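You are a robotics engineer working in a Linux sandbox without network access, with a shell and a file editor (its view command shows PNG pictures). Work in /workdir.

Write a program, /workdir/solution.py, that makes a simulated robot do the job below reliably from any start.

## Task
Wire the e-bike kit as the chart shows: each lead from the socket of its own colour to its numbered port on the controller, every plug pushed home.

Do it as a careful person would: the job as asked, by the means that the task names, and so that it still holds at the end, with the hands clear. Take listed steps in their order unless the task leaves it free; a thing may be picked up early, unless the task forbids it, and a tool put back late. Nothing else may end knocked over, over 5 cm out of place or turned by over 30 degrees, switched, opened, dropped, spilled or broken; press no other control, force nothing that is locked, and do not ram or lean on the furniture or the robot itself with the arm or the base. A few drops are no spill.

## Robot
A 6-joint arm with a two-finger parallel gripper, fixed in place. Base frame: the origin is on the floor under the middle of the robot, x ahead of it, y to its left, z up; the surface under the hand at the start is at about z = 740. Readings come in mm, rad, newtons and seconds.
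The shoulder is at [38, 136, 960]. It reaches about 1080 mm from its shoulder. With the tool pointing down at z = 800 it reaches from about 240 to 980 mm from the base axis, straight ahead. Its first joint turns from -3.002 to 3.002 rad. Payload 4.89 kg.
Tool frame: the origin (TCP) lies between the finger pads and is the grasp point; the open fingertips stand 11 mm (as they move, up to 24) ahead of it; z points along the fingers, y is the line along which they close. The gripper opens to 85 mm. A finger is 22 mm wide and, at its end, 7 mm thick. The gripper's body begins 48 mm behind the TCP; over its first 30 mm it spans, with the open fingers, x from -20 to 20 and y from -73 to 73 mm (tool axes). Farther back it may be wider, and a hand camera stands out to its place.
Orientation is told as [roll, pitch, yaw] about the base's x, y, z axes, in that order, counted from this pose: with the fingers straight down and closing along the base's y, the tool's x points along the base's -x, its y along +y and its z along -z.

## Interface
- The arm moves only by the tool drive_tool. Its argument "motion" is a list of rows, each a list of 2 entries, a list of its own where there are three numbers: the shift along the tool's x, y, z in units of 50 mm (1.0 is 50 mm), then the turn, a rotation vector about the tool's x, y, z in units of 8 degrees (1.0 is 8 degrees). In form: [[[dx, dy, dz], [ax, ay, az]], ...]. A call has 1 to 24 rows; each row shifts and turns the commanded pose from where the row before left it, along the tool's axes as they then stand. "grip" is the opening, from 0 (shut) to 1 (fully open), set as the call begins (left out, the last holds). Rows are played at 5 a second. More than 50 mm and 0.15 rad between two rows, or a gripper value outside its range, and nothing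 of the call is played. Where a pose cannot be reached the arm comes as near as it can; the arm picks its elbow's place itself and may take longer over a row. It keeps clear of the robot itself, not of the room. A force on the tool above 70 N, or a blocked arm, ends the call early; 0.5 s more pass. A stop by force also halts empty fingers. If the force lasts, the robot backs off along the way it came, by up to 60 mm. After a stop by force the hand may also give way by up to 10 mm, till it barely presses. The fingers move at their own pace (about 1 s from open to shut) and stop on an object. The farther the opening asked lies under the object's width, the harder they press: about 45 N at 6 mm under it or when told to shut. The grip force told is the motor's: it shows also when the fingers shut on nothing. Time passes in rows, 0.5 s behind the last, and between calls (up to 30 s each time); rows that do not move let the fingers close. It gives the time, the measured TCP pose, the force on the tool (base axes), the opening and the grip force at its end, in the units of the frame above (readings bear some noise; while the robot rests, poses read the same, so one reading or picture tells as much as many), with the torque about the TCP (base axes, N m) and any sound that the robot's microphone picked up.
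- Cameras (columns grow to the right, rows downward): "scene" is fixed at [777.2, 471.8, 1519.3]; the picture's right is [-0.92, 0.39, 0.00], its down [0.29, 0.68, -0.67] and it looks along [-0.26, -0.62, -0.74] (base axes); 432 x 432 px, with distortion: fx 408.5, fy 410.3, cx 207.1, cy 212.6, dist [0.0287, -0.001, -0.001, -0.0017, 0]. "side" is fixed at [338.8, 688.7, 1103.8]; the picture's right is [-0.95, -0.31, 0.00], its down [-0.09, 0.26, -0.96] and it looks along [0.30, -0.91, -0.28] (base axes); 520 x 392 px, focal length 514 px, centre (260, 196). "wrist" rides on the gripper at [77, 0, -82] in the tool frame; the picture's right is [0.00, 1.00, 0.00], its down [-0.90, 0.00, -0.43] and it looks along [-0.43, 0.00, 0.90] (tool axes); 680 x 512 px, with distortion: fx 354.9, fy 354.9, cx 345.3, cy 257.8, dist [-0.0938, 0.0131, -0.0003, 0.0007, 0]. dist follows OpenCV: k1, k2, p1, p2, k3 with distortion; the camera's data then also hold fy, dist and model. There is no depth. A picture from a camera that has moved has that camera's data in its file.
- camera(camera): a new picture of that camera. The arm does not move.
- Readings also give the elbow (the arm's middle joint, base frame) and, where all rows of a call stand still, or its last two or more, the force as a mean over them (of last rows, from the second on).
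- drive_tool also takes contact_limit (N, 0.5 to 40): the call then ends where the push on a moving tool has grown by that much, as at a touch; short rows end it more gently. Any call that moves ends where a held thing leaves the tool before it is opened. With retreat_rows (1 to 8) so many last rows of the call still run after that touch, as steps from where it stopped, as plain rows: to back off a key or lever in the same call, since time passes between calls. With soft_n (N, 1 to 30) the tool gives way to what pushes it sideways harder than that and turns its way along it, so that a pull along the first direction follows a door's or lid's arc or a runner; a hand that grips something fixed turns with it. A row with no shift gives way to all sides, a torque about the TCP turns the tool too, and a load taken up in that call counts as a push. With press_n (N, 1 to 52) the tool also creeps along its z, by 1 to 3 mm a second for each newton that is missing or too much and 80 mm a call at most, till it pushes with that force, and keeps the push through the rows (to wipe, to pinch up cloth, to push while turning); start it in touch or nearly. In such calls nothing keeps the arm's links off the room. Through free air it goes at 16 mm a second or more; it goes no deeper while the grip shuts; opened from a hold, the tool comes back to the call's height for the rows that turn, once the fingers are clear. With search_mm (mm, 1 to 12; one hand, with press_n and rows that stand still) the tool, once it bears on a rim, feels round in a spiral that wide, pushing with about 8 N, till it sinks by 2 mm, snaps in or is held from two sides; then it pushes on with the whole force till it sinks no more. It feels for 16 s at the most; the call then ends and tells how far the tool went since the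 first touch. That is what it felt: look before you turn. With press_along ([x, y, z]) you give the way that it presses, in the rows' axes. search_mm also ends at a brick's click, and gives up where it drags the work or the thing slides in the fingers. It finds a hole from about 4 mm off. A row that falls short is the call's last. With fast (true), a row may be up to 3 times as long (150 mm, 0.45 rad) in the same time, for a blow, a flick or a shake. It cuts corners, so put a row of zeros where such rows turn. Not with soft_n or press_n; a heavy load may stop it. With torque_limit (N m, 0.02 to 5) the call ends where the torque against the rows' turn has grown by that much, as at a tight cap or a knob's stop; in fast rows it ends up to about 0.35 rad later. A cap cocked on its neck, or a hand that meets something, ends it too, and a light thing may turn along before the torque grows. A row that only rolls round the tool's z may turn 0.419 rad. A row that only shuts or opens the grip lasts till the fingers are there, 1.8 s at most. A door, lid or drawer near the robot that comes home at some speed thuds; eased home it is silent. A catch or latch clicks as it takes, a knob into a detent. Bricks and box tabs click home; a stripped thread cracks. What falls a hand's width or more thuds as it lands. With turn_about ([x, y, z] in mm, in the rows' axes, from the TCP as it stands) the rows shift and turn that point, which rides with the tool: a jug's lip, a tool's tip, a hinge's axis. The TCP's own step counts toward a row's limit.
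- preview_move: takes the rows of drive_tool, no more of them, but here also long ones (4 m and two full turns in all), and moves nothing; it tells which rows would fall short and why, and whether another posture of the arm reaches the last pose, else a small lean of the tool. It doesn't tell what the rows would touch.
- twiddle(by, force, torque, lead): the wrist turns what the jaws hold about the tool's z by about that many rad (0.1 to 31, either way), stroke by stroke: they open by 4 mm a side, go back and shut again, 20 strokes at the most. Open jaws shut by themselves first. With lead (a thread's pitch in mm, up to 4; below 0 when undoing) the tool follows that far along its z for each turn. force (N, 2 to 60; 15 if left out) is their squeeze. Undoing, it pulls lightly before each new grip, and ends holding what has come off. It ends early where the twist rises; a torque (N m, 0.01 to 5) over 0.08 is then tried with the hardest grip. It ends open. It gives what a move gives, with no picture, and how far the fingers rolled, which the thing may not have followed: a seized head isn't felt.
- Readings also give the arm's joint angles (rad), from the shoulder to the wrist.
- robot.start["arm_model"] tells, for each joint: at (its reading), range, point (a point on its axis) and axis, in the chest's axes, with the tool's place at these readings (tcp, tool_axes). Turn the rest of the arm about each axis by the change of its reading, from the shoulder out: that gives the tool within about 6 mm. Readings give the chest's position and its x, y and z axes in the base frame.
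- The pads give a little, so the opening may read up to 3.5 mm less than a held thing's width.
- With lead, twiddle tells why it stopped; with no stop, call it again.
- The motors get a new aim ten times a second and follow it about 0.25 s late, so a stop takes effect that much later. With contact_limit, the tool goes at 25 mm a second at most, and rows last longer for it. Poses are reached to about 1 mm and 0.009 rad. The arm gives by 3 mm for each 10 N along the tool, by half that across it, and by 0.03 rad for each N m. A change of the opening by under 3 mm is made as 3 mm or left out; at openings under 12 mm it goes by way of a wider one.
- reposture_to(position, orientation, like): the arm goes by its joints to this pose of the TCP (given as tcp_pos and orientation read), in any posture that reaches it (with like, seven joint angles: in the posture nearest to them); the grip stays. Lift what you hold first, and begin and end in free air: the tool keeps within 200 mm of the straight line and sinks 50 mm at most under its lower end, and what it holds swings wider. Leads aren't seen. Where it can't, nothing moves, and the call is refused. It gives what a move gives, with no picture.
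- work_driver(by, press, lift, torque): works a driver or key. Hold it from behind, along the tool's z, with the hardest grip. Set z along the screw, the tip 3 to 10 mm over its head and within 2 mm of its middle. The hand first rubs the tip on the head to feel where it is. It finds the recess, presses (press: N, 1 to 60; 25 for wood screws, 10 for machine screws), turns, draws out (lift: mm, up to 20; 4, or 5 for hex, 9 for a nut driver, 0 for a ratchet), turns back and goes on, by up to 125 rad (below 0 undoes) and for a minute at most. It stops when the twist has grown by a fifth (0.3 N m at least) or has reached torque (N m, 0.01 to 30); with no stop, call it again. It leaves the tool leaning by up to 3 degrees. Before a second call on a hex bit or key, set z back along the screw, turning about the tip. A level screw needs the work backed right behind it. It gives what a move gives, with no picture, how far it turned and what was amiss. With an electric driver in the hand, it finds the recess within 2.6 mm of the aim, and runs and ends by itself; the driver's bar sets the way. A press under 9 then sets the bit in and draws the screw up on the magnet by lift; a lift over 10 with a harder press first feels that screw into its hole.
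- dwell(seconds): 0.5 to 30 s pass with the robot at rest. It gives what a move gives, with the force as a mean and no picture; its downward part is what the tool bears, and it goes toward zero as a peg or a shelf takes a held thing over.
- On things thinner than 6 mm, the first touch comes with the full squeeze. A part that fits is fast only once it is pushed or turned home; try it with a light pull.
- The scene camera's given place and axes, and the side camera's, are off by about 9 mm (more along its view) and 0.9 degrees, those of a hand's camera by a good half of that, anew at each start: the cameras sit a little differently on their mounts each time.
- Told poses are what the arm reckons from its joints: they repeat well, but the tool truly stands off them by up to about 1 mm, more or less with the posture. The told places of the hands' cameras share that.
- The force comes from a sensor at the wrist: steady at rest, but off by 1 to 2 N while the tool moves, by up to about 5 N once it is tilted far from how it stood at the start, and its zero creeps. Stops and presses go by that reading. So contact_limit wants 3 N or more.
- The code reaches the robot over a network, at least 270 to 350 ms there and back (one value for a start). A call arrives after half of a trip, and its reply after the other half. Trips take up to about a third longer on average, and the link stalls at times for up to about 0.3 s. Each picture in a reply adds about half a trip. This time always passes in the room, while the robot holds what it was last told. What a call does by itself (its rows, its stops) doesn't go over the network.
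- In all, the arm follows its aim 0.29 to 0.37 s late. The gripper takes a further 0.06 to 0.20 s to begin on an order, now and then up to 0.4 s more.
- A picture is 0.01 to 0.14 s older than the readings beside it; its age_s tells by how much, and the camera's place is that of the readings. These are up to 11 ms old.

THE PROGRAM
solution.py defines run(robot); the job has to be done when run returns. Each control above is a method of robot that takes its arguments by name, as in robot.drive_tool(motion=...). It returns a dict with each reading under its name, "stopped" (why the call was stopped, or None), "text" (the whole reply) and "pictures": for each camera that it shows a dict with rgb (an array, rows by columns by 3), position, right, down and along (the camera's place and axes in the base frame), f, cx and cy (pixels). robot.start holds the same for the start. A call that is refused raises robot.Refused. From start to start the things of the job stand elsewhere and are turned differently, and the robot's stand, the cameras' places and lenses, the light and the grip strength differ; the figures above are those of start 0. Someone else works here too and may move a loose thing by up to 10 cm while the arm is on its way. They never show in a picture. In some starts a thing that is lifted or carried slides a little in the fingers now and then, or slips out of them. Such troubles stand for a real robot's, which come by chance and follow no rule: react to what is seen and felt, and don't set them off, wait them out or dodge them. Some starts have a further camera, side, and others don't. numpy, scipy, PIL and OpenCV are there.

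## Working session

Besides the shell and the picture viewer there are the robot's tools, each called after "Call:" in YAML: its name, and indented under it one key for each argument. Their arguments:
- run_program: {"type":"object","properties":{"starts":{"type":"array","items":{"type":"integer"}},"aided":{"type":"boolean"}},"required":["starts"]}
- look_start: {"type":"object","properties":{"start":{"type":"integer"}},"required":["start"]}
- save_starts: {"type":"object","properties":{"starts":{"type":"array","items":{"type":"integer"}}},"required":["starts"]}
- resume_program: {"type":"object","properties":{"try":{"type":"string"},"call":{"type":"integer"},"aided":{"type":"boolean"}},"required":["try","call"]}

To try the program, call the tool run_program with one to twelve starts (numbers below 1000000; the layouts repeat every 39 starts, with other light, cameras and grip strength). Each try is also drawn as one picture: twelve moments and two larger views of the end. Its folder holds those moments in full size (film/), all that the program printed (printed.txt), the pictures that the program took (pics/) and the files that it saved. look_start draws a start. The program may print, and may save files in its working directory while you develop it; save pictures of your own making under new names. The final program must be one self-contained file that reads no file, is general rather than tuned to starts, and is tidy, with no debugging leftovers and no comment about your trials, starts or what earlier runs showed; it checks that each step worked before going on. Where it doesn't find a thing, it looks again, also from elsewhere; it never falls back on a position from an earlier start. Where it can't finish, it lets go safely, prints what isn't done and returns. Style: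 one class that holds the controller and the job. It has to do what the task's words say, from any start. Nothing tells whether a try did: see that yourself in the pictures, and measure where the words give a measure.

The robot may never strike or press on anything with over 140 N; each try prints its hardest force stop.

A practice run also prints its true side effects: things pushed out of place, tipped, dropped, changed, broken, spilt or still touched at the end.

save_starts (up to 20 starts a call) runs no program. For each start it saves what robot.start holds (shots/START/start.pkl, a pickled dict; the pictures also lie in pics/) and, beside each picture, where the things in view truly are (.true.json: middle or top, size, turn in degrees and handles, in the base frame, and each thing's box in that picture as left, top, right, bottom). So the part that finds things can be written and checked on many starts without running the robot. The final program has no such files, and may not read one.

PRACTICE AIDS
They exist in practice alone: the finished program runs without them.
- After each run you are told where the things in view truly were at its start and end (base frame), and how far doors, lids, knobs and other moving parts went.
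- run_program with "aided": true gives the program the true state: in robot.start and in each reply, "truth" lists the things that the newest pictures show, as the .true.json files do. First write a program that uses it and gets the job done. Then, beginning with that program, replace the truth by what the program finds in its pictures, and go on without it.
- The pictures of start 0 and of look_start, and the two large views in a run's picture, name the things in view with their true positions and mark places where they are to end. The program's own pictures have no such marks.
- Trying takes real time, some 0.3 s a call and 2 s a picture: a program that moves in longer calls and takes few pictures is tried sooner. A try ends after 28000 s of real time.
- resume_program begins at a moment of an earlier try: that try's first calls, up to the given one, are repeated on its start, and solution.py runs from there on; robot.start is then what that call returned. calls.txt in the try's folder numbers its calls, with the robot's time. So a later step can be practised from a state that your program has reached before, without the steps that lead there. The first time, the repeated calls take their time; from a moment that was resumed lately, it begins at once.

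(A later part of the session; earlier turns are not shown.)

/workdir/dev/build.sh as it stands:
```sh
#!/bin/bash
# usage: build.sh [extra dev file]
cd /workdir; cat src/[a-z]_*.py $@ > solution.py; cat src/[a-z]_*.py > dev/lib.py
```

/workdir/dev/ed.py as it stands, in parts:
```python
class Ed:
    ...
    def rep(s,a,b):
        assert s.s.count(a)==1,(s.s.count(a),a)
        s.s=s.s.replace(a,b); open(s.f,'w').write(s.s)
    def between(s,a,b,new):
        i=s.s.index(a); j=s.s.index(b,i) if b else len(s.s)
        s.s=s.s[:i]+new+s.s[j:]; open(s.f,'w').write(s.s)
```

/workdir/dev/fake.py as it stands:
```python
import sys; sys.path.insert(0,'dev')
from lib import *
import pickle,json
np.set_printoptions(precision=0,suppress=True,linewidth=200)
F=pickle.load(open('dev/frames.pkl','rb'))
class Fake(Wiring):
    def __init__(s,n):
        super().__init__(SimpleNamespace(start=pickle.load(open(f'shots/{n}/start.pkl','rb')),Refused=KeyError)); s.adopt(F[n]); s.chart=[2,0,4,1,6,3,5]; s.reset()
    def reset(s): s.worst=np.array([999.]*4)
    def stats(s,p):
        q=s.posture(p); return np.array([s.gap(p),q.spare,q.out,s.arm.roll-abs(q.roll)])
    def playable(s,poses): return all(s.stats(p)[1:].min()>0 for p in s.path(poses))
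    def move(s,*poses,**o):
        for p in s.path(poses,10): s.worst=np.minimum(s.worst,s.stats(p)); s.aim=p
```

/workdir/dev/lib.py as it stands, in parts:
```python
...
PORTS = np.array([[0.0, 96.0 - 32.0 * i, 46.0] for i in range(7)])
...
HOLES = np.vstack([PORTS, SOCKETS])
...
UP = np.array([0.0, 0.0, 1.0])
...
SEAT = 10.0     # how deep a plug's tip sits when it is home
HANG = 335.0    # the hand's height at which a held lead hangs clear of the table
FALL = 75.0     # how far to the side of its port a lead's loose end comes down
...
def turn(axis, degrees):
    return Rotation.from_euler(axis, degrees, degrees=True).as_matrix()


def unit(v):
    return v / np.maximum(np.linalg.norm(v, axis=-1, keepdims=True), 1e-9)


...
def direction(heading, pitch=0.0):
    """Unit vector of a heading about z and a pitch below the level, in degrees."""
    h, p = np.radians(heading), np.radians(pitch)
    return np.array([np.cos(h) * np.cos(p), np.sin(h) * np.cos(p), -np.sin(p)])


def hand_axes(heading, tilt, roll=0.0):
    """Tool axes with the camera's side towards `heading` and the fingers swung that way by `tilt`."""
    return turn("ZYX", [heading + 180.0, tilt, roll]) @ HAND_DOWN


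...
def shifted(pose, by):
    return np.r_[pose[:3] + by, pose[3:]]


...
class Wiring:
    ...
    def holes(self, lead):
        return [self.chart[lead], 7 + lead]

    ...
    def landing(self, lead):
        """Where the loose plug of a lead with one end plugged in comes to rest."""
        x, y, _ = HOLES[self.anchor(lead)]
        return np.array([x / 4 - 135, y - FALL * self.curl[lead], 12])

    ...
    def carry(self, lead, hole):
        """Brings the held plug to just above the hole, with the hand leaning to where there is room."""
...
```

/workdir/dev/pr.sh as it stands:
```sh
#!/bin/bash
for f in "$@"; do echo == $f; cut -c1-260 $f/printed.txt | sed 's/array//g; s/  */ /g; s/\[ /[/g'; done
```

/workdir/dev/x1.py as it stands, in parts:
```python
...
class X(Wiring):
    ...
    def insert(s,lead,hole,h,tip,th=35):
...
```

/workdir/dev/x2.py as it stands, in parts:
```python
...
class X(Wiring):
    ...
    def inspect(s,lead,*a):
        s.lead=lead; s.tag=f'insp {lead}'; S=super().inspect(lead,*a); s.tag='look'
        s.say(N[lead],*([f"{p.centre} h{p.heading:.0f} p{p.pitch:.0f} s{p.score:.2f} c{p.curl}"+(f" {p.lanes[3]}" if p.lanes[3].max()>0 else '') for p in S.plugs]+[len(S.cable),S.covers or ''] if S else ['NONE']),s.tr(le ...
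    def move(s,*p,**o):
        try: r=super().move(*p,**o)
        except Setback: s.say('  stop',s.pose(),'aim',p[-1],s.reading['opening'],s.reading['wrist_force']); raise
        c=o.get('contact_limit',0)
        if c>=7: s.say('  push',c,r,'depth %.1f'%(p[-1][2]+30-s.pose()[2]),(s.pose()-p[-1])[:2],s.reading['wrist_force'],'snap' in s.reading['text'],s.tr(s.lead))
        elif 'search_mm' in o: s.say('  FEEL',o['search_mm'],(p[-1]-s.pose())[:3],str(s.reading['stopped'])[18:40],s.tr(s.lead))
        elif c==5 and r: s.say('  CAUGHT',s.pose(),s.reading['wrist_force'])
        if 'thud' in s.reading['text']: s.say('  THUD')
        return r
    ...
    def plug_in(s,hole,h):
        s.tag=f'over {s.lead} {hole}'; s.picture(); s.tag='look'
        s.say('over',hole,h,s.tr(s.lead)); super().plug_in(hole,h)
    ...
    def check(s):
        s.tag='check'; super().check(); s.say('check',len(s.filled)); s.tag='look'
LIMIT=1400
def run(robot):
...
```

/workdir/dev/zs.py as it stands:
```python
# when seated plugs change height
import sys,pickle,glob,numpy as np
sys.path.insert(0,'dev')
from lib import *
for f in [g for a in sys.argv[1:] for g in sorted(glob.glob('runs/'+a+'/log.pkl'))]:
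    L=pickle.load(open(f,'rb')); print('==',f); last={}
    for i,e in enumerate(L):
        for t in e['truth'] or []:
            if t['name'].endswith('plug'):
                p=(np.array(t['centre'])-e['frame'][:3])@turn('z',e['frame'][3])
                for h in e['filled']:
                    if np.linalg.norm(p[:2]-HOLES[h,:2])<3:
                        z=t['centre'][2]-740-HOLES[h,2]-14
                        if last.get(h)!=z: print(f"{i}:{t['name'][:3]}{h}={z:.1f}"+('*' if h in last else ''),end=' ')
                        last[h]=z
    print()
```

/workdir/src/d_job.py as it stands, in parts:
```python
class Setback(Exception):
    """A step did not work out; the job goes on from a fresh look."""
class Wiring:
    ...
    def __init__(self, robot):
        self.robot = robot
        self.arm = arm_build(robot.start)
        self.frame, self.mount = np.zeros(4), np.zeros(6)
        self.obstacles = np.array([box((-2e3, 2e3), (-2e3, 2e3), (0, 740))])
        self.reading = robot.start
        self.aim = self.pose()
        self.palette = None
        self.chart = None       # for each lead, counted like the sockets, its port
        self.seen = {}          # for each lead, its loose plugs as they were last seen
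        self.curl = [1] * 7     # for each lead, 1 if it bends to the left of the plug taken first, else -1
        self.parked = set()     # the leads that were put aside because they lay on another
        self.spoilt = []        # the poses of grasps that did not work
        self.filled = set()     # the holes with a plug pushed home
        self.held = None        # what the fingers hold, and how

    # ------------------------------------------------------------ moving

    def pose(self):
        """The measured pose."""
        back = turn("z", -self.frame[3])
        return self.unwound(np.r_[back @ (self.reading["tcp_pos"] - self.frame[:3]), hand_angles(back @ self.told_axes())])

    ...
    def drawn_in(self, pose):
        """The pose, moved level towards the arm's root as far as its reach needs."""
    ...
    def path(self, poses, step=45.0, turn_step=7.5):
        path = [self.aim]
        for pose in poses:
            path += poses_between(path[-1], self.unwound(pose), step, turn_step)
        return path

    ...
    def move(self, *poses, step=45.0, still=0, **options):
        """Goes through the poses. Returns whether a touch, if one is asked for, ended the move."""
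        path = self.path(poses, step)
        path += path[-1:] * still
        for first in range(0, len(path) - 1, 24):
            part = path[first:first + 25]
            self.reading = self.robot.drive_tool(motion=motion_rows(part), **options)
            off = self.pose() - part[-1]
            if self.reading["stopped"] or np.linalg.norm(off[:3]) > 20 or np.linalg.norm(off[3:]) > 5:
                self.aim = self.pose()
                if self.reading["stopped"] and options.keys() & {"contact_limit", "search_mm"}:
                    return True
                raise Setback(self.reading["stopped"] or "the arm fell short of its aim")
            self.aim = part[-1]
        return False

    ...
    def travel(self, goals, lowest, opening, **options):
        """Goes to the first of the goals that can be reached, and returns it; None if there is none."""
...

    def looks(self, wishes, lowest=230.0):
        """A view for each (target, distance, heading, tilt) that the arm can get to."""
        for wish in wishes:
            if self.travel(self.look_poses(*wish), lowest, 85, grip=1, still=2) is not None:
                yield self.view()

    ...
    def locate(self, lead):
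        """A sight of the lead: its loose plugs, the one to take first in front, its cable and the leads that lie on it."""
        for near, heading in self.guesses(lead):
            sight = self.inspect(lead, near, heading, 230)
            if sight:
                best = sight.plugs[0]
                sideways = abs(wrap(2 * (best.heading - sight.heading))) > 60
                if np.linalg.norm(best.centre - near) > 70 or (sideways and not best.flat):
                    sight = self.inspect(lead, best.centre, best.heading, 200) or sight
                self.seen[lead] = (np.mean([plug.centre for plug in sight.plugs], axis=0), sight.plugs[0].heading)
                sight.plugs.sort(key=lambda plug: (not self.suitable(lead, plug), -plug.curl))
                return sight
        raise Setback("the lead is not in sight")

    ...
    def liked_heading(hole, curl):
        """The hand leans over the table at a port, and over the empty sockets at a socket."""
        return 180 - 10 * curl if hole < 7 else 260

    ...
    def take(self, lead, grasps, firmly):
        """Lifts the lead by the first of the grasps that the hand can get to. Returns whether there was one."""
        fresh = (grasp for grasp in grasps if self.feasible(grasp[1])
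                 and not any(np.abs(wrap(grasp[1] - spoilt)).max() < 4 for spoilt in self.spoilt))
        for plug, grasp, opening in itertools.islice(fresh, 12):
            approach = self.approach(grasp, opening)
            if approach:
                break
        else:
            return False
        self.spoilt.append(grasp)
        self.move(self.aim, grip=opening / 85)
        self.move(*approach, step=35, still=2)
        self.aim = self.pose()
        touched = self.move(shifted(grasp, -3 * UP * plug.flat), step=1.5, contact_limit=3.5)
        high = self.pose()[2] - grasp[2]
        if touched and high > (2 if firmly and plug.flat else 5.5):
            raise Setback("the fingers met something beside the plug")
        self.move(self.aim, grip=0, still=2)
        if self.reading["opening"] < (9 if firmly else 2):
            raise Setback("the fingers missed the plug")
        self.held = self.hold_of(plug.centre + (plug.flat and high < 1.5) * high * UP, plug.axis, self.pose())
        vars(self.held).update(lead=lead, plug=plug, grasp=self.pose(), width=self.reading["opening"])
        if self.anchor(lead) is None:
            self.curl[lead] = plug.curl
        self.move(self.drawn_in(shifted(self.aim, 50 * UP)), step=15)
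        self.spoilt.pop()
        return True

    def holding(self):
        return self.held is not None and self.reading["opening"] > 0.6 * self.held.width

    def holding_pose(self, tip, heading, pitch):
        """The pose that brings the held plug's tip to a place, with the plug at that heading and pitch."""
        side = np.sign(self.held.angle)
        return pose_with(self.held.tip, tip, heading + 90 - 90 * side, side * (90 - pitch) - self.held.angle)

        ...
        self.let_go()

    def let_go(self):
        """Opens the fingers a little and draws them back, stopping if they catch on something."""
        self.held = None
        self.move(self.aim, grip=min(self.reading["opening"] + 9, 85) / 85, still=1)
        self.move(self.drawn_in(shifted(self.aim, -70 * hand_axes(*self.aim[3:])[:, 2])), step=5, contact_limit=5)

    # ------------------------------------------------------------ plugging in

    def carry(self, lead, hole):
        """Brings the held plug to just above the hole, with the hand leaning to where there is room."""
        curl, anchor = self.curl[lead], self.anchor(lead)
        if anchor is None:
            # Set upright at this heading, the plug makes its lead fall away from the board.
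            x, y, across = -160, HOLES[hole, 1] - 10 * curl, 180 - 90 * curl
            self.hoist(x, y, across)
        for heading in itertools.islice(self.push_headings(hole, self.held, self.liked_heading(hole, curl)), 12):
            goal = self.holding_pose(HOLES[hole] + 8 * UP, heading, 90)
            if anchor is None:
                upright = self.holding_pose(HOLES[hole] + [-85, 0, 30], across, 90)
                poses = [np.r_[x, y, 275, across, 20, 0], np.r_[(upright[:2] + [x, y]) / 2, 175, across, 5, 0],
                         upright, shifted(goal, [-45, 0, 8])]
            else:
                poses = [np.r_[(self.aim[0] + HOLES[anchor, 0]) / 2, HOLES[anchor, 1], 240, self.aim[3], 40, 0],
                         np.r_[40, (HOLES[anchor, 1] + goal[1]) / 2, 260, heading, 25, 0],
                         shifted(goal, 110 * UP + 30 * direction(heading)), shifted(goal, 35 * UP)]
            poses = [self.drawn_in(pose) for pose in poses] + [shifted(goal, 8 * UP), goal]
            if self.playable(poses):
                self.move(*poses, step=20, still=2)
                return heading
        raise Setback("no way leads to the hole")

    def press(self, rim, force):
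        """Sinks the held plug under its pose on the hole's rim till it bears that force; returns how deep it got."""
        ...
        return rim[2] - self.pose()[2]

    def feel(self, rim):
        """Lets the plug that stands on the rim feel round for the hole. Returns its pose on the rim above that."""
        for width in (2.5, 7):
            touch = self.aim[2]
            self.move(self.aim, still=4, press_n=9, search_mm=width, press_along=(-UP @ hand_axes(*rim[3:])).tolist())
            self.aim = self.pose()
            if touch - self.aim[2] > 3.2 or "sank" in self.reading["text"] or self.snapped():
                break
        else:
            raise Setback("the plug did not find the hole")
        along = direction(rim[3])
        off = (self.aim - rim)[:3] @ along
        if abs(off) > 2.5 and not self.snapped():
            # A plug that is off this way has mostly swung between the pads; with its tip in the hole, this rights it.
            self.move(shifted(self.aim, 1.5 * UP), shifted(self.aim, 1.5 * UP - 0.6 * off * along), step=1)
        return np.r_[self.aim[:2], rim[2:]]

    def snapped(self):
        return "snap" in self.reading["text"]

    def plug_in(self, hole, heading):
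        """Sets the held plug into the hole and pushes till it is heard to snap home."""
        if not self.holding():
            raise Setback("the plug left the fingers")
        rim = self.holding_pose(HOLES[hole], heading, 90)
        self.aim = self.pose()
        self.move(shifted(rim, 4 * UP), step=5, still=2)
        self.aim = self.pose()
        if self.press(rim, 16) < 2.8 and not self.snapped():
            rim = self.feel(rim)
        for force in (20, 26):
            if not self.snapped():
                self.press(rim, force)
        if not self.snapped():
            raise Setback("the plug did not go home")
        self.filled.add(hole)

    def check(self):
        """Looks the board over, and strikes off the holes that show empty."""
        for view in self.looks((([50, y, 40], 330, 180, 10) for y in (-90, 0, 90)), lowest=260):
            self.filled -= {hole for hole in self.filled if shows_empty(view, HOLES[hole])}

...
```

View /workdir/dev/m.png

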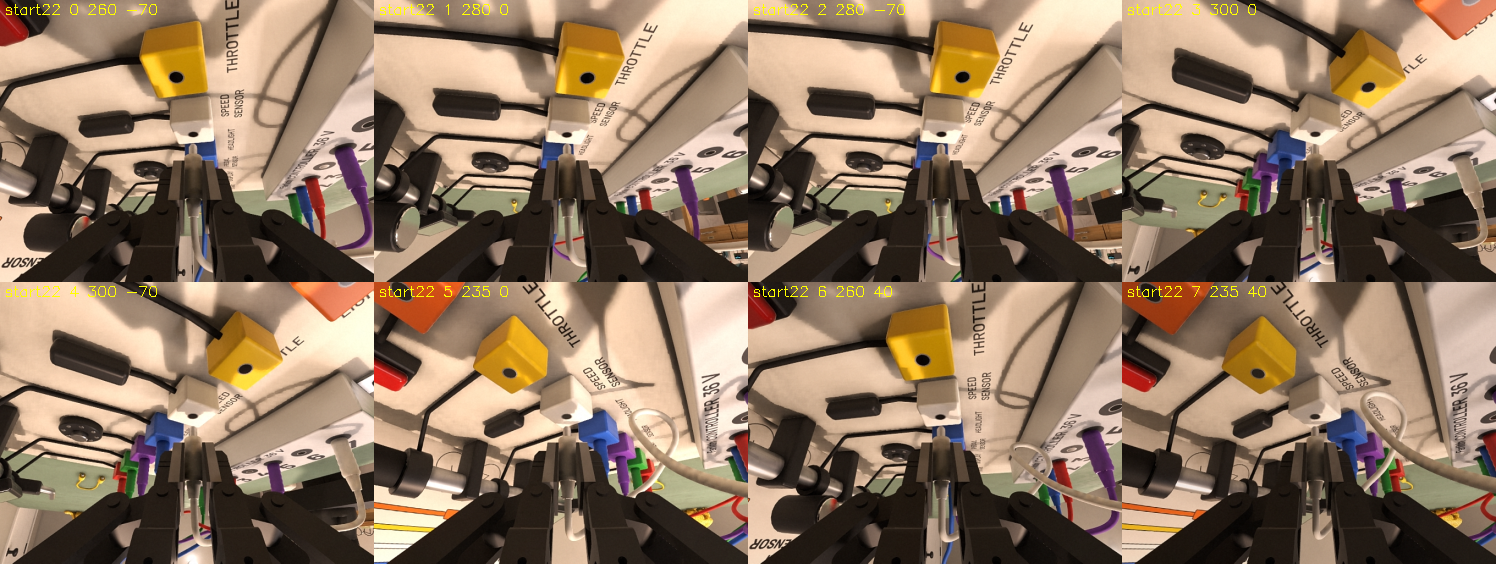

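```bash
cd /workdir && cat > /tmp/e.py <<'E'
import sys; sys.path.insert(0,'dev')
from ed import Ed
e=Ed('d_job')
e.rep("if hole < 7 else 260","if hole < 7 else 280")
e.rep('''                poses = [np.r_[(self.aim[0] + HOLES[anchor, 0]) / 2, HOLES[anchor, 1], 240, self.aim[3], 40, 0],
                         np.r_[40, (HOLES[anchor, 1] + goal[1]) / 2, 260, heading, 25, 0],
                         shifted(goal, 110 * UP + 30 * direction(heading)), shifted(goal, 35 * UP)]
''','''                # Coming down on the port's side of the socket, the hand keeps the lead's slack behind the fingers.
                low = shifted(goal, [0, -np.clip(HOLES[hole, 1] - HOLES[anchor, 1] + 25, 0, 60), 35])
                poses = [np.r_[(self.aim[0] + HOLES[anchor, 0]) / 2, HOLES[anchor, 1], 240, self.aim[3], 40, 0],
                         np.r_[40, (HOLES[anchor, 1] + low[1]) / 2, 260, heading, 25, 0],
                         shifted(low, 75 * UP + 30 * direction(heading)), low]
''')
e.between('    def let_go(self):','    # ------------------------------------------------------------ plugging in','''    def let_go(self):
        """Opens the fingers a little, draws them back and lifts them upright, so that any loop slides off their tips."""
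        self.held = None
        opening = min(self.reading["opening"] + 9, 85)
        self.move(self.aim, grip=opening / 85, still=1)
        self.move(self.drawn_in(shifted(self.aim, -60 * hand_axes(*self.aim[3:])[:, 2])), step=5, contact_limit=5)
        for _ in range(4):
            self.travel([self.drawn_in(np.r_[self.aim[:2], CRUISE, self.aim[3], 0, 0])], 0, opening, step=7, contact_limit=4)
            if not self.reading["stopped"]:
                break
            pull = unit(self.reading["wrist_force"] @ turn("z", self.frame[3]))
            self.move(shifted(self.aim, 20 * pull), step=5, contact_limit=5)

''')
e.rep('def looks(self, wishes, lowest=230.0)','def looks(self, wishes, lowest=CRUISE)')
e.rep('self.inspect(lead, near, heading, 230)','self.inspect(lead, near, heading, CRUISE)')
e.rep('(9 if firmly else 2)','(9 if firmly else 1)')
e.rep('''        self.held = None        # what the fingers hold, and how
''','''        self.held = None        # what the fingers hold, and how
        self.snapped = False    # whether the plug in hand was heard to snap in
''')
e.rep('''            off = self.pose() - part[-1]
''','''            self.snapped |= "snap" in self.reading["text"]
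            off = self.pose() - part[-1]
''')
e.rep('''    def snapped(self):
        return "snap" in self.reading["text"]

''','')
e.between('    def plug_in(self','    def check(self','''    def plug_in(self, hole, heading):
        """Sets the held plug into the hole, pushes till it is heard to snap in, and once more to bottom it."""
        if not self.holding():
            raise Setback("the plug left the fingers")
        rim = self.holding_pose(HOLES[hole], heading, 90)
        self.aim = self.pose()
        self.move(shifted(rim, 4 * UP), step=5, still=2)
        self.aim, self.snapped = self.pose(), False
        if self.press(rim, 16) < 2.8 and not self.snapped:
            rim = self.feel(rim)
        for force in (21, 26, 30):
            snapped = self.snapped
            self.press(rim, force)
            if snapped:
                break
        if not self.snapped:
            raise Setback("the plug did not go home")
        self.filled.add(hole)

''')
s=open('src/d_job.py').read().replace('self.snapped()','self.snapped'); open('src/d_job.py','w').write(s)
Ed('a_geo').rep("HANG = 335.0","CRUISE = 230.0  # the hand's height at which it passes over the wired leads\nHANG = 335.0")
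E
python3 /tmp/e.py; sed -i 's/elif c==5 and r/elif c in (4,5) and r and s.held is None/' dev/x2.py; sed -i 's/LIMIT=1400/LIMIT=1600/' dev/x2.py; dev/build.sh dev/x2.py; cat dev/ed.py; cat dev/t_path.py; grep -n "def let_go" -A22 src/d_job.py | tail -12; grep -n "def check" -B3 src/d_job.py
```

```text
class Ed:
    def __init__(s,f): s.f='/workdir/src/'+f+'.py' if '/' not in f else f; s.s=open(s.f).read()
    def rep(s,a,b):
        assert s.s.count(a)==1,(s.s.count(a),a)
        s.s=s.s.replace(a,b); open(s.f,'w').write(s.s)
    def between(s,a,b,new):
        i=s.s.index(a); j=s.s.index(b,i) if b else len(s.s)
        s.s=s.s[:i]+new+s.s[j:]; open(s.f,'w').write(s.s)
from fake import *
for n in (0,16,38,13,30,5):
    w=Fake(n); print(n,w.frame)
    for lead in range(7):
        o=[]
        for curl in (1,-1):
            w.curl[lead]=curl; w.filled-=set(w.holes(lead))
            w.held=SimpleNamespace(tip=np.array([9,0,42.5]),angle=35); w.aim=np.array([-130,0,73,180-90*curl,55,0.])
            for hole in w.holes(lead):
                w.reset(); h=w.carry(lead,hole); o+=[h,w.worst]; w.filled.add(hole); w.aim=np.r_[w.landing(lead)+[10,0,68],180,35,0]
        print(' ',lead,*o)
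438-            self.move(shifted(self.aim, 20 * pull), step=5, contact_limit=5)
439-
440-    # ------------------------------------------------------------ plugging in
441-
442-    def carry(self, lead, hole):
443-        """Brings the held plug to just above the hole, with the hand leaning to where there is room."""
444-        curl, anchor = self.curl[lead], self.anchor(lead)
445-        if anchor is None:
446-            # Set upright at this heading, the plug makes its lead fall away from the board.
447-            x, y, across = -160, HOLES[hole, 1] - 10 * curl, 180 - 90 * curl
448-            self.hoist(x, y, across)
449-        for heading in itertools.islice(self.push_headings(hole, self.held, self.liked_heading(hole, curl)), 12):
505-            raise Setback("the plug did not go home")
506-        self.filled.add(hole)
507-
508:    def check(self):
```

```bash
cd /workdir && cat > dev/t_path.py <<'E'
from fake import *
for n in (0,16,38,13,30,5,22,23,9):
    w=Fake(n); H=[]; W=[]
    for lead in range(7):
        w.held=SimpleNamespace(tip=np.array([9,0,42.5]),angle=35); w.aim=np.array([-130,0,73,90,55,0.])
        for hole in w.holes(lead):
            w.reset(); h=w.carry(lead,hole); H.append(h); W.append(w.worst); w.filled.add(hole)
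            top=w.travel([w.drawn_in(np.r_[w.aim[:2], CRUISE, w.aim[3], 0, 0])], 0, 21)
            if top is None: print('no top',hole)
            w.aim=np.r_[w.landing(lead)+[10,0,68],180,35,0]
    print(n,w.frame,H,np.min(W[::2],axis=0),np.min(W[1::2],axis=0))
E
python3 dev/t_path.py
```

```text
0 [ 532 -190  740    0] [170, 280, 170, 280, 170, 280, 170, 280, 170, 280, 170, 280, 170, 280] [ 12. 314. 162.  98.] [ 42.  73. 378.  20.]
16 [ 514 -136  740    0] [170, 280, 170, 280, 170, 280, 170, 280, 170, 280, 170, 280, 170, 280] [ 12. 349. 134.  88.] [ 42. 120. 359.  21.]
38 [574   6 740   0] [170, 280, 170, 280, 170, 280, 170, 280, 170, 280, 170, 280, 170, 280] [ 12. 370. 203.  66.] [ 42. 150. 421.  32.]
13 [ 742 -140  740    0] [170, 280, 170, 280, 170, 280, 170, 280, 170, 280, 170, 280, 170, 270] [ 12. 213. 383.  88.] [ 42.   3. 593.  33.]
30 [736 -48 740  -2] [170, 280, 170, 280, 170, 280, 170, 280, 170, 280, 170, 280, 170, 280] [ 12. 252. 378.  74.] [ 42.  13. 588.  37.]
5 [ 628 -236  740    0] [170, 280, 170, 280, 170, 280, 170, 280, 170, 280, 170, 280, 170, 280] [ 12. 239. 276. 102.] [ 42.  12. 480.  22.]
22 [ 590 -198  740    0] [170, 280, 170, 280, 170, 280, 170, 280, 170, 280, 170, 280, 170, 280] [ 12. 281. 228.  98.] [ 42.  25. 438.  22.]
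23 [732 -70 740   0] [170, 280, 170, 280, 170, 280, 170, 280, 170, 280, 170, 280, 170, 280] [ 12. 245. 372.  79.] [ 42.  12. 583.  34.]
9 [ 570 -174  740    0] [170, 280, 170, 280, 170, 280, 170, 280, 170, 280, 170, 280, 170, 280] [ 12. 304. 202.  94.] [ 42.  55. 417.  22.]
```

```bash
cd /workdir && cat > /tmp/e.py <<'E'
import sys; sys.path.insert(0,'dev')
from ed import Ed
e=Ed('d_job')
e.between('''    @staticmethod
    def liked_heading''','''    @staticmethod
    def hold_of''','''    def liked_heading(self, hole, curl):
        """At a port the hand leans over the table; at a socket over the empty ones, and away from the lead's port."""
        if hole < 7:
            return 180 - 10 * curl
        return 280 if HOLES[hole, 1] > PORTS[self.chart[hole - 7], 1] + 20 else 260

''')
E
python3 /tmp/e.py; dev/build.sh dev/x2.py; python3 dev/t_path.py | cut -c1-25,95-
```

```text
0 [ 532 -190  740    0] [ [ 12. 314. 162.  98.] [ 42. 101. 379.  22.]
16 [ 514 -136  740    0] ] [ 12. 349. 134.  88.] [ 42. 147. 359.  23.]
38 [574   6 740   0] [17012. 370. 203.  66.] [ 42. 170. 421.  35.]
13 [ 742 -140  740    0] ] [ 12. 213. 383.  88.] [ 42.  14. 593.  33.]
30 [736 -48 740  -2] [17012. 252. 378.  74.] [ 42.  15. 589.  39.]
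5 [ 628 -236  740    0] [ [ 12. 239. 276. 102.] [ 42.  16. 483.  24.]
22 [ 590 -198  740    0] ] [ 12. 281. 228.  98.] [ 42.  52. 440.  24.]
23 [732 -70 740   0] [17012. 245. 372.  79.] [ 42.  16. 583.  36.]
9 [ 570 -174  740    0] [ [ 12. 304. 202.  94.] [ 42.  82. 418.  24.]
```

Call:
run_program:
  starts: [1,20,27,28,32,6,13,26]
  aided: true

```text
start 1: the program ran to its end; ended at 985 s after 419 calls; force stops 0; side effects: none; picture: runs/018_start1/film.png
truly, at the start (base frame, mm): red lead middle [494.0, -528.0, 743.0]; red plug middle [494.0, -430.0, 746.0], turned -11.0 degrees; red plug middle [533.0, -439.0, 746.0], turned -11.0 degrees; green lead middle [650.0, 223.0, 743.0]; green plug middle [634.0, 127.0, 746.0], turned 3.0 degrees; green plug middle [674.0, 128.0, 746.0], turned 3.0 degrees; purple lead middle [781.0, -529.0, 743.0]; purple plug middle [782.0, -432.0, 746.0], turned -12.0 degrees; purple plug middle [821.0, -440.0, 746.0], turned -12.0 degrees; blue lead middle [505.0, 198.0, 743.0]; blue plug middle [505.0, 100.0, 746.0], turned 13.0 degrees; blue plug middle [544.0, 109.0, 746.0], turned 13.0 degrees; white lead middle [903.0, 172.0, 744.0]; white plug middle [824.0, 123.0, 747.0], turned -156.0 degrees; white plug middle [850.0, 95.0, 746.0], turned 151.0 degrees; yellow lead middle [790.0, 213.0, 743.0]
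truly, at the end (base frame, mm): red lead middle [618.0, -54.0, 846.0]; red plug middle [692.0, -24.0, 788.0], turned 122.0 degrees; red plug middle [587.0, -148.0, 800.0], turned -9.0 degrees; green lead middle [651.0, -48.0, 872.0]; green plug middle [587.0, -84.0, 800.0], turned 170.0 degrees; green plug middle [692.0, -76.0, 788.0], turned -75.0 degrees; purple lead middle [632.0, -129.0, 848.0]; purple plug middle [692.0, -128.0, 788.0], turned 124.0 degrees; purple plug middle [587.0, -212.0, 800.0], turned -9.0 degrees; blue lead middle [672.0, -118.0, 845.0]; blue plug middle [587.0, -116.0, 800.0], turned 170.0 degrees; blue plug middle [692.0, -180.0, 788.0], turned -99.0 degrees; white lead middle [636.0, -236.0, 810.0]; white plug middle [692.0, -232.0, 788.0], turned -149.0 degrees; white plug middle [587.0, -276.0, 800.0], turned 12.0 degrees; yellow lead middle [654.0, -217.0, 833.0]

start 20: the program ran to its end; ended at 1192 s after 520 calls; force stops 1, the hardest at 70 N; side effects: none; picture: runs/018_start20/film.png
truly, at the start (base frame, mm): red lead middle [624.0, -623.0, 743.0]; red plug middle [588.0, -532.0, 746.0], turned 10.0 degrees; red plug middle [628.0, -526.0, 746.0], turned 10.0 degrees; green lead middle [670.0, 156.0, 743.0]; green plug middle [682.0, 59.0, 746.0], turned 19.0 degrees; green plug middle [719.0, 72.0, 746.0], turned 19.0 degrees; purple lead middle [739.0, -582.0, 744.0]; purple plug middle [776.0, -493.0, 746.0], turned 148.0 degrees; purple plug middle [808.0, -514.0, 746.0], turned 129.0 degrees; blue lead middle [451.0, 111.0, 743.0]; blue plug middle [468.0, 15.0, 746.0], turned 23.0 degrees; blue plug middle [505.0, 30.0, 746.0], turned 23.0 degrees; white lead middle [849.0, 121.0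, 743.0]; white plug middle [854.0, 21.0, 746.0], turned 33.0 degrees; white plug middle [888.0, 42.0, 746.0], turned 31.0 degrees; yellow lead middle [800.0, 170.0, 743.0]
truly, at the end (base frame, mm): red lead middle [672.0, -105.0, 851.0]; red plug middle [742.0, -74.0, 788.0], turned 115.0 degrees; red plug middle [637.0, -198.0, 800.0], turned -11.0 degrees; green lead middle [701.0, -96.0, 872.0]; green plug middle [637.0, -134.0, 800.0], turned 171.0 degrees; green plug middle [742.0, -125.0, 788.0], turned -77.0 degrees; purple lead middle [701.0, -210.0, 808.0]; purple plug middle [742.0, -178.0, 788.0], turned -91.0 degrees; purple plug middle [637.0, -262.0, 800.0], turned -170.0 degrees; blue lead middle [718.0, -167.0, 862.0]; blue plug middle [637.0, -166.0, 800.0], turned 170.0 degrees; blue plug middle [742.0, -230.0, 788.0], turned -100.0 degrees; white lead middle [722.0, -317.0, 811.0]; white plug middle [742.0, -282.0, 788.0], turned -81.0 degrees; white plug middle [637.0, -326.0, 801.0], turned -170.0 degrees; yellow lead middle [719.0, -262.0, 866.0]

start 27: the program ran to its end; ended at 1075 s after 457 calls; force stops 0; side effects: none; picture: runs/018_start27/film.png
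truly, at the start (base frame, mm): red lead middle [554.0, -493.0, 743.0]; red plug middle [509.0, -406.0, 746.0], turned 16.0 degrees; red plug middle [547.0, -396.0, 746.0], turned 16.0 degrees; green lead middle [690.0, 160.0, 744.0]; green plug middle [671.0, 64.0, 746.0], turned 4.0 degrees; green plug middle [712.0, 65.0, 746.0], turned 3.0 degrees; purple lead middle [869.0, -547.0, 743.0]; purple plug middle [823.0, -461.0, 746.0], turned 17.0 degrees; purple plug middle [861.0, -450.0, 746.0], turned 17.0 degrees; blue lead middle [592.0, 100.0, 743.0]; blue plug middle [518.0, 37.0, 746.0], turned -37.0 degrees; blue plug middle [549.0, 13.0, 746.0], turned -37.0 degrees; white lead middle [865.0, 167.0, 743.0]; white plug middle [859.0, 70.0, 746.0], turned 9.0 degrees; white plug middle [899.0, 76.0, 746.0], turned 9.0 degrees; yellow lead middle [713.0, 224.0, 743.0]
truly, at the end (base frame, mm): red lead middle [669.0, -54.0, 847.0]; red plug middle [742.0, -24.0, 788.0], turned 123.0 degrees; red plug middle [637.0, -148.0, 800.0], turned -10.0 degrees; green lead middle [701.0, -47.0, 872.0]; green plug middle [637.0, -84.0, 800.0], turned 170.0 degrees; green plug middle [742.0, -76.0, 788.0], turned -77.0 degrees; purple lead middle [682.0, -130.0, 851.0]; purple plug middle [742.0, -128.0, 788.0], turned 132.0 degrees; purple plug middle [637.0, -212.0, 800.0], turned -9.0 degrees; blue lead middle [717.0, -117.0, 863.0]; blue plug middle [637.0, -116.0, 800.0], turned 171.0 degrees; blue plug middle [742.0, -180.0, 788.0], turned -76.0 degrees; white lead middle [680.0, -218.0, 841.0]; white plug middle [742.0, -231.0, 788.0], turned -90.0 degrees; white plug middle [637.0, -276.0, 801.0], turned -169.0 degrees; yellow lead middle [721.0, -207.0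, 859.0]

start 28: the program ran to its end; ended at 919 s after 401 calls; force stops 0; side effects: none; picture: runs/018_start28/film.png
truly, at the start (base frame, mm): red lead middle [663.0, -317.0, 743.0]; red plug middle [621.0, -229.0, 746.0], turned 14.0 degrees; red plug middle [660.0, -220.0, 746.0], turned 14.0 degrees; green lead middle [795.0, 247.0, 743.0]; green plug middle [782.0, 151.0, 746.0], turned 4.0 degrees; green plug middle [821.0, 154.0, 746.0], turned 4.0 degrees; purple lead middle [936.0, -419.0, 743.0]; purple plug middle [871.0, -346.0, 746.0], turned 31.0 degrees; purple plug middle [906.0, -326.0, 746.0], turned 31.0 degrees; blue lead middle [570.0, 226.0, 743.0]; blue plug middle [582.0, 129.0, 746.0], turned 20.0 degrees; blue plug middle [619.0, 142.0, 746.0], turned 20.0 degrees; white lead middle [952.0, 297.0, 743.0]; white plug middle [970.0, 202.0, 746.0], turned 23.0 degrees; white plug middle [1007.0, 217.0, 746.0], turned 23.0 degrees; yellow lead middle [856.0, 319.0, 743.0]
truly, at the end (base frame, mm): red lead middle [768.0, 46.0, 847.0]; red plug middle [842.0, 76.0, 788.0], turned 137.0 degrees; red plug middle [737.0, -48.0, 800.0], turned -10.0 degrees; green lead middle [799.0, 52.0, 873.0]; green plug middle [737.0, 16.0, 800.0], turned 170.0 degrees; green plug middle [842.0, 24.0, 788.0], turned -59.0 degrees; purple lead middle [782.0, -30.0, 849.0]; purple plug middle [842.0, -28.0, 788.0], turned 127.0 degrees; purple plug middle [737.0, -112.0, 800.0], turned -9.0 degrees; blue lead middle [821.0, -16.0, 848.0]; blue plug middle [737.0, -16.0, 800.0], turned 171.0 degrees; blue plug middle [842.0, -80.0, 788.0], turned -100.0 degrees; white lead middle [780.0, -118.0, 841.0]; white plug middle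 [842.0, -131.0, 788.0], turned -84.0 degrees; white plug middle [737.0, -176.0, 800.0], turned -169.0 degrees; yellow lead middle [821.0, -106.0, 861.0]

start 32: the program ran to its end; ended at 1100 s after 474 calls; force stops 0; side effects: none; picture: runs/018_start32/film.png
truly, at the start (base frame, mm): red lead middle [606.0, -423.0, 743.0]; red plug middle [604.0, -326.0, 746.0], turned -11.0 degrees; red plug middle [644.0, -333.0, 746.0], turned -11.0 degrees; green lead middle [757.0, 254.0, 743.0]; green plug middle [732.0, 158.0, 746.0], turned -3.0 degrees; green plug middle [788.0, 160.0, 746.0], turned 5.0 degrees; purple lead middle [895.0, -421.0, 743.0]; purple plug middle [902.0, -324.0, 746.0], turned -15.0 degrees; purple plug middle [941.0, -335.0, 746.0], turned -15.0 degrees; blue lead middle [595.0, 283.0, 743.0]; blue plug middle [550.0, 196.0, 746.0], turned -15.0 degrees; blue plug middle [588.0, 186.0, 746.0], turned -15.0 degrees; white lead middle [911.0, 293.0, 743.0]; white plug middle [932.0, 198.0, 746.0], turned 25.0 degrees; white plug middle [969.0, 215.0, 746.0], turned 25.0 degrees; yellow lead middle [790.0, 304.0, 744.0]
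truly, at the end (base frame, mm): red lead middle [721.0, 46.0, 849.0]; red plug middle [792.0, 76.0, 788.0], turned 118.0 degrees; red plug middle [687.0, -48.0, 800.0], turned -10.0 degrees; green lead middle [749.0, 57.0, 869.0]; green plug middle [687.0, 16.0, 800.0], turned 171.0 degrees; green plug middle [792.0, 24.0, 788.0], turned -70.0 degrees; purple lead middle [733.0, -31.0, 852.0]; purple plug middle [792.0, -28.0, 788.0], turned 127.0 degrees; purple plug middle [687.0, -112.0, 800.0], turned -9.0 degrees; blue lead middle [769.0, -16.0, 860.0]; blue plug middle [687.0, -16.0, 800.0], turned 171.0 degrees; blue plug middle [792.0, -80.0, 788.0], turned -99.0 degrees; white lead middle [731.0, -117.0, 842.0]; white plug middle [792.0, -131.0, 788.0], turned -107.0 degrees; white plug middle [687.0, -176.0, 800.0], turned -170.0 degrees; yellow lead middle [771.0, -105.0, 861.0]

start 6: the program ran to its end; ended at 1659 s after 762 calls; force stops 0; side effects: none; picture: runs/018_start6/film.png
truly, at the start (base frame, mm): red lead middle [540.0, -406.0, 743.0]; red plug middle [485.0, -326.0, 746.0], turned 23.0 degrees; red plug middle [522.0, -310.0, 746.0], turned 23.0 degrees; green lead middle [635.0, 279.0, 743.0]; green plug middle [632.0, 182.0, 746.0], turned 10.0 degrees; green plug middle [671.0, 189.0, 746.0], turned 11.0 degrees; purple lead middle [724.0, -490.0, 744.0]; purple plug middle [732.0, -397.0, 746.0], turned -107.0 degrees; purple plug middle [747.0, -397.0, 746.0], turned 70.0 degrees; blue lead middle [534.0, 243.0, 743.0]; blue plug middle [481.0, 161.0, 746.0], turned -20.0 degrees; blue plug middle [518.0, 147.0, 746.0], turned -20.0 degrees; white lead middle [874.0, 293.0, 743.0]; white plug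 middle [834.0, 208.0, 746.0], turned -14.0 degrees; white plug middle [855.0, 197.0, 746.0], turned -18.0 degrees; yellow lead middle [784.0, 259.0, 743.0]
truly, at the end (base frame, mm): red lead middle [614.0, 47.0, 826.0]; red plug middle [691.0, 76.0, 790.0], turned 123.0 degrees; red plug middle [587.0, -47.0, 801.0], turned -8.0 degrees; green lead middle [604.0, 83.0, 819.0]; green plug middle [529.0, 20.0, 758.0], turned 155.0 degrees; green plug middle [691.0, 25.0, 791.0], turned -72.0 degrees; purple lead middle [551.0, -16.0, 819.0]; purple plug middle [620.0, 52.0, 772.0], turned -172.0 degrees; purple plug middle [587.0, -111.0, 802.0], turned -5.0 degrees; blue lead middle [646.0, 16.0, 817.0]; blue plug middle [536.0, 43.0, 761.0], turned 177.0 degrees; blue plug middle [691.0, -79.0, 789.0], turned -94.0 degrees; white lead middle [631.0, -115.0, 841.0]; white plug middle [692.0, -132.0, 788.0], turned -92.0 degrees; white plug middle [587.0, -176.0, 800.0], turned -167.0 degrees; yellow lead middle [663.0, -120.0, 842.0]

start 13: the program ran to its end; ended at 1100 s after 476 calls; force stops 0; side effects: none; picture: runs/018_start13/film.png
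truly, at the start (base frame, mm): red lead middle [704.0, -464.0, 743.0]; red plug middle [650.0, -383.0, 746.0], turned 22.0 degrees; red plug middle [687.0, -368.0, 746.0], turned 22.0 degrees; green lead middle [802.0, 201.0, 743.0]; green plug middle [781.0, 106.0, 746.0], turned -1.0 degrees; green plug middle [820.0, 105.0, 746.0], turned 0.0 degrees; purple lead middle [827.0, -559.0, 743.0]; purple plug middle [809.0, -464.0, 746.0], turned 5.0 degrees; purple plug middle [849.0, -465.0, 746.0], turned 3.0 degrees; blue lead middle [592.0, 118.0, 743.0]; blue plug middle [576.0, 22.0, 746.0], turned 3.0 degrees; blue plug middle [616.0, 24.0, 746.0], turned 3.0 degrees; white lead middle [988.0, 236.0, 743.0]; white plug middle [948.0, 147.0, 746.0], turned -12.0 degrees; white plug middle [987.0, 138.0, 746.0], turned -12.0 degrees; yellow lead middle [881.0, 227.0, 743.0]
truly, at the end (base frame, mm): red lead middle [769.0, -4.0, 848.0]; red plug middle [842.0, 26.0, 788.0], turned 121.0 degrees; red plug middle [737.0, -98.0, 800.0], turned -10.0 degrees; green lead middle [800.0, 4.0, 872.0]; green plug middle [737.0, -34.0, 800.0], turned 171.0 degrees; green plug middle [842.0, -26.0, 788.0], turned -59.0 degrees; purple lead middle [782.0, -80.0, 849.0]; purple plug middle [842.0, -78.0, 788.0], turned 124.0 degrees; purple plug middle [737.0, -162.0, 800.0], turned -10.0 degrees; blue lead middle [821.0, -66.0, 847.0]; blue plug middle [737.0, -66.0, 800.0], turned 171.0 degrees; blue plug middle [842.0, -130.0, 788.0], turned -100.0 degrees; white lead middle [781.0, -168.0, 841.0]; white plug middle [842.0, -182.0, 788.0], turned -103.0 degrees; white plug middle [737.0, -226.0, 800.0], turned -170.0 degrees; yellow lead middle [818.0, -159.0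, 865.0]

start 26: the program ran to its end; ended at 1075 s after 469 calls; force stops 0; side effects: none; picture: runs/018_start26/film.png
truly, at the start (base frame, mm): red lead middle [583.0, -440.0, 743.0]; red plug middle [606.0, -346.0, 746.0], turned -26.0 degrees; red plug middle [642.0, -364.0, 746.0], turned -26.0 degrees; green lead middle [740.0, 295.0, 743.0]; green plug middle [732.0, 198.0, 746.0], turned 8.0 degrees; green plug middle [772.0, 203.0, 746.0], turned 8.0 degrees; purple lead middle [865.0, -419.0, 743.0]; purple plug middle [826.0, -330.0, 746.0], turned 13.0 degrees; purple plug middle [865.0, -322.0, 746.0], turned 13.0 degrees; blue lead middle [533.0, 137.0, 743.0]; blue plug middle [563.0, 45.0, 746.0], turned 30.0 degrees; blue plug middle [597.0, 64.0, 746.0], turned 30.0 degrees; white lead middle [946.0, 273.0, 743.0]; white plug middle [969.0, 178.0, 746.0], turned 27.0 degrees; white plug middle [1005.0, 196.0, 746.0], turned 27.0 degrees; yellow lead middle [835.0, 256.0, 743.0]
truly, at the end (base frame, mm): red lead middle [719.0, 46.0, 847.0]; red plug middle [792.0, 76.0, 788.0], turned 124.0 degrees; red plug middle [687.0, -48.0, 800.0], turned -11.0 degrees; green lead middle [752.0, 52.0, 872.0]; green plug middle [687.0, 16.0, 800.0], turned 171.0 degrees; green plug middle [792.0, 24.0, 788.0], turned -79.0 degrees; purple lead middle [732.0, -30.0, 849.0]; purple plug middle [792.0, -28.0, 788.0], turned 129.0 degrees; purple plug middle [687.0, -112.0, 800.0], turned -10.0 degrees; blue lead middle [773.0, -19.0, 843.0]; blue plug middle [688.0, -16.0, 800.0], turned 170.0 degrees; blue plug middle [792.0, -80.0, 788.0], turned -101.0 degrees; white lead middle [731.0, -118.0, 841.0]; white plug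 middle [792.0, -132.0, 788.0], turned -102.0 degrees; white plug middle [687.0, -176.0, 800.0], turned -170.0 degrees; yellow lead middle [771.0, -106.0, 861.0]
```

```bash
cd /workdir && cat > dev/odd.py <<'E'
# prints only the unusual steps of runs
import sys,re,glob
for f in [g for a in sys.argv[1:] for g in sorted(glob.glob('runs/'+a+'/printed.txt'))]:
    print('\n==',f[5:-12]); blocks=[[]]; closed=False
    for l in open(f):
        l=re.sub(r' +',' ',l.replace('array','')).replace('[ ','[').strip()
        if not l: continue
        if closed and re.search(r'\] (red|green|purple|blue|white|yellow|orange|check) ',l): blocks.append([]); closed=False
        blocks[-1].append(l)
        if re.search(' push | lay | recover | check ',l): closed=True
    for b in blocks:
        t=' '.join(b)
        if re.search('Setback|NONE|CAUGHT|THUD|push 30|Trace|END|check',t) or t.count('FEEL')>1:
            for l in b:
                if not re.search('over|FEEL|NONE',l): l=re.sub(r'\[\(\[.*','',l)
                if 'push' in l and not re.search('push 30|FEEL',t): continue
                print(re.sub(r'(\d\d)\.\d?',r'\1',l).replace(' 5.5]',']').replace(' p-0','')[:150])
        else: print('H'*('HELD' in t)+'f'*('FEEL' in t) or '.',end='')
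E
python3 dev/odd.py 018_start1 018_start2? 018_start32 018_start13; python3 dev/zs.py '018_*' | grep -o -E '==.*|[^ ]*\*|[^ ]*=[2-9]\.0' | tr '\n' ' '
```

```text
== 018_start1
........[533 p35] white [263 275] h-120 s0.90 c-1 [237 303] h-154 s0.87 c1 17 
[541 p35] stop [264 327 96 213 27 -0.2] aim [268 283 41 240 40 -0. ] 19 [0.7, 0.8, -0.8]
Setback: the arm fell short of its aim.
[541 p36] recover [264 327 96 213 27 -0.2] 19
..H....[984 p59] check 14
All seven leads are wired.
[984 p59] END 14

== 018_start20
....[289 p23] purple [171 -284] h56 s0.99 c1 [139 -264] h58 s0.98 c-1 19 [4, 6] 
[298 p25] white NONE [([216, 251, 6], 90), ([250, 272, 6], 90)]
[346 p33] white [249 272] h-58 s0.86 c-1 [215 251] h-58 s0.84 c1 19 
[362 p33] HELD [247 276 75 301 14 -0.3] [22 0. 26] 76 11 c -1
[362 p33] lay [-20 -360]
H[476 p39] purple NONE [([27, -363, 13], 87), ([11, -327, 6], 90)]
[505 p43] purple [25 -363 12] h29 p5 s1.00 c1 [9.5 -326] h34 s0.89 c-1 12 [4, 6] 
[522 p43] held [-3.4 -335 72 34 54 0.1] [9. 0. 42] 35 11 c -1
[541 p44] over 4 190 [([-135, 35, 10], 74), ([1, -33, 78], 1)]
...H....H[1076 p71] orange [-91 -115] h-62 s0.95 c-1 [-161 -155] h-79 s0.93 c1 17
[1092 p71] held [-99 -102 72 298 55 0. ] [8.5 0. 42] 34 12 c -1
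[1105 p72] over 5 190
[1110 p72] push 16 True depth 4.9 [-0.2 -0.8] [-2.0, 1.4, 1.3] False
[1113 p72] push 21 True depth 5.6 [-0.1 -0.9] [-1.0, -0.2, 1.1] False
[1116 p72] push 26 True depth 10 [0.7 -0.3] [-1.1, 1.2, 3.9] True
[1119 p72] push 30 True depth 13 [0.3 -0.4] [-0.7, 0.5, 1.8] False
.[1191 p78] check 14
All seven leads are wired.
[1191 p78] END 14

== 018_start26
H........HH......[1075 p68] check 14
All seven leads are wired.
[1075 p68] END 14

== 018_start27
..H..H..H........[1074 p66] check 14
All seven leads are wired.
[1074 p66] END 14

== 018_start28
....H..........[918 p56] check 14
All seven leads are wired.
[918 p56] END 14

== 018_start32
H..H.f....H......[1099 p68] check 14
All seven leads are wired.
[1099 p68] END 14

== 018_start13
....HH....H......[1100 p71] check 14
All seven leads are wired.
[1100 p71] END 14
== runs/018_start1/log.pkl == runs/018_start13/log.pkl == runs/018_start20/log.pkl == runs/018_start26/log.pkl == runs/018_start27/log.pkl == runs/018_start28/log.pkl == runs/018_start32/log.pkl == runs/018_start6/log.pkl 69:gre0=1.0* 79:pur4=1.0* 82:pur9=1.0* 83:gre8=1.0* 83:blu1=2.0* 83:blu10=1.0* 85:red2=1.0* 86:gre0=2.0* 107:pur9=2.0* 111:gre8=3.0* 134:pur9=4.0* 142:pur4=2.0* 
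```

```bash
cd /workdir && python3 dev/odd.py 018_start6 | head -70; dev/pr.sh runs/018_start20 | grep -n -i -E 'force|stop' ; grep -n -i -E 'force|stop' runs/018_start20/calls.txt; ls runs/018_start20
```

```text
== 018_start6
....H....[574 p37] white [268 277] h-109 s0.83 c-1 [247 289] h-104 s0.79 c1 20 
Setback: the fingers met something beside the plug.
[585 p38] recover [271 290 31 263 47 0.6] 22
[607 p40] white [268 277] h-110 s0.88 c-1 [242 289] h-107 s0.82 c1 20 
Setback: the fingers met something beside the plug.
[619 p41] recover [268 293 25 274 54 -0. ] 27
......[995 p62] check 13
[1002 p64] red NONE [([105, 156, 48], 0), ([0, 32, 60], 1)]
[1010 p66] red NONE [([105, 156, 48], 0), ([0, 32, 60], 1)]
[1019 p68] red NONE [([105, 156, 48], 0), ([0, 32, 60], 1)]
[1033 p70] red NONE [([105, 156, 48], 0), ([0, 32, 60], 1)]
[1050 p72] red NONE [([105, 156, 48], 0), ([0, 32, 60], 1)]
[1064 p74] red NONE [([105, 156, 48], 0), ([0, 32, 60], 1)]
[1078 p76] red NONE [([105, 156, 48], 0), ([0, 32, 60], 1)]
[1086 p76] THUD
[1095 p79] red NONE [([105, 156, 48], 0), ([0, 32, 60], 1)]
[1114 p83] red NONE [([105, 156, 48], 0), ([0, 32, 60], 1)]
[1129 p86] red NONE [([104, 156, 50], 3), ([0, 34, 61], 6)]
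Setback: the lead is not in sight.
[1150 p91] recover [-121 331 332 179 9.7 0. ] 85
[1172 p93] red NONE [([104, 156, 50], 3), ([0, 33, 61], 3)]
[1181 p95] red NONE [([104, 156, 50], 3), ([0, 33, 61], 3)]
[1195 p97] red NONE [([104, 156, 50], 3), ([0, 33, 61], 3)]
[1212 p99] red NONE [([104, 156, 50], 3), ([0, 33, 61], 3)]
[1227 p101] red NONE [([104, 156, 50], 3), ([0, 33, 61], 3)]
[1241 p103] red NONE [([104, 156, 50], 3), ([0, 33, 61], 3)]
[1266 p108] red NONE [([104, 156, 50], 3), ([0, 33, 61], 3)]
[1282 p111] red NONE [([104, 156, 50], 3), ([0, 33, 61], 3)]
[1310 p117] red NONE [([104, 156, 50], 3), ([0, 33, 61], 3)]
Setback: the lead is not in sight.
[1310 p118] recover [105 -14 122 120 14 -0.3] 84
[1328 p120] red NONE [([104, 156, 50], 3), ([0, 33, 61], 3)]
[1338 p122] red NONE [([104, 156, 50], 3), ([0, 33, 61], 3)]
[1351 p124] red NONE [([104, 156, 50], 3), ([0, 33, 61], 3)]
[1368 p126] red NONE [([104, 156, 50], 3), ([0, 33, 61], 3)]
[1383 p128] red NONE [([104, 156, 50], 3), ([0, 33, 61], 3)]
[1397 p130] red NONE [([104, 156, 50], 3), ([0, 33, 61], 3)]
[1422 p135] red NONE [([104, 156, 50], 3), ([0, 33, 61], 3)]
[1437 p138] red NONE [([104, 156, 50], 3), ([0, 33, 61], 3)]
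[1458 p142] red NONE [([104, 156, 50], 3), ([0, 33, 61], 3)]
[1478 p146] red NONE [([104, 156, 50], 3), ([0, 33, 61], 3)]
Setback: the lead is not in sight.
[1478 p147] recover [104 -14 122 120 15 -0.1] 85
[1496 p149] red NONE [([104, 156, 50], 3), ([0, 33, 61], 3)]
[1505 p151] red NONE [([104, 156, 50], 3), ([0, 33, 61], 3)]
[1518 p153] red NONE [([104, 156, 50], 3), ([0, 33, 61], 3)]
[1535 p155] red NONE [([104, 156, 50], 3), ([0, 33, 61], 3)]
[1550 p157] red NONE [([104, 156, 50], 3), ([0, 33, 61], 3)]
[1564 p159] red NONE [([104, 156, 50], 3), ([0, 33, 61], 3)]
[1580 p162] red NONE [([104, 156, 50], 3), ([0, 33, 61], 3)]
[1600 p166] red NONE [([104, 156, 50], 3), ([0, 33, 61], 3)]
[1617 p169] red NONE [([104, 156, 50], 3), ([0, 33, 61], 3)]
[1646 p175] red NONE [([104, 156, 50], 3), ([0, 33, 61], 3)]
Setback: the lead is not in sight.
[1646 p176] recover [103 -13 123 120 15 0. ] 85
Trace LIMIT
[1658 p176] END 13
calls.txt
film
film.png
log.pkl
pics
printed.txt
solution.py
```

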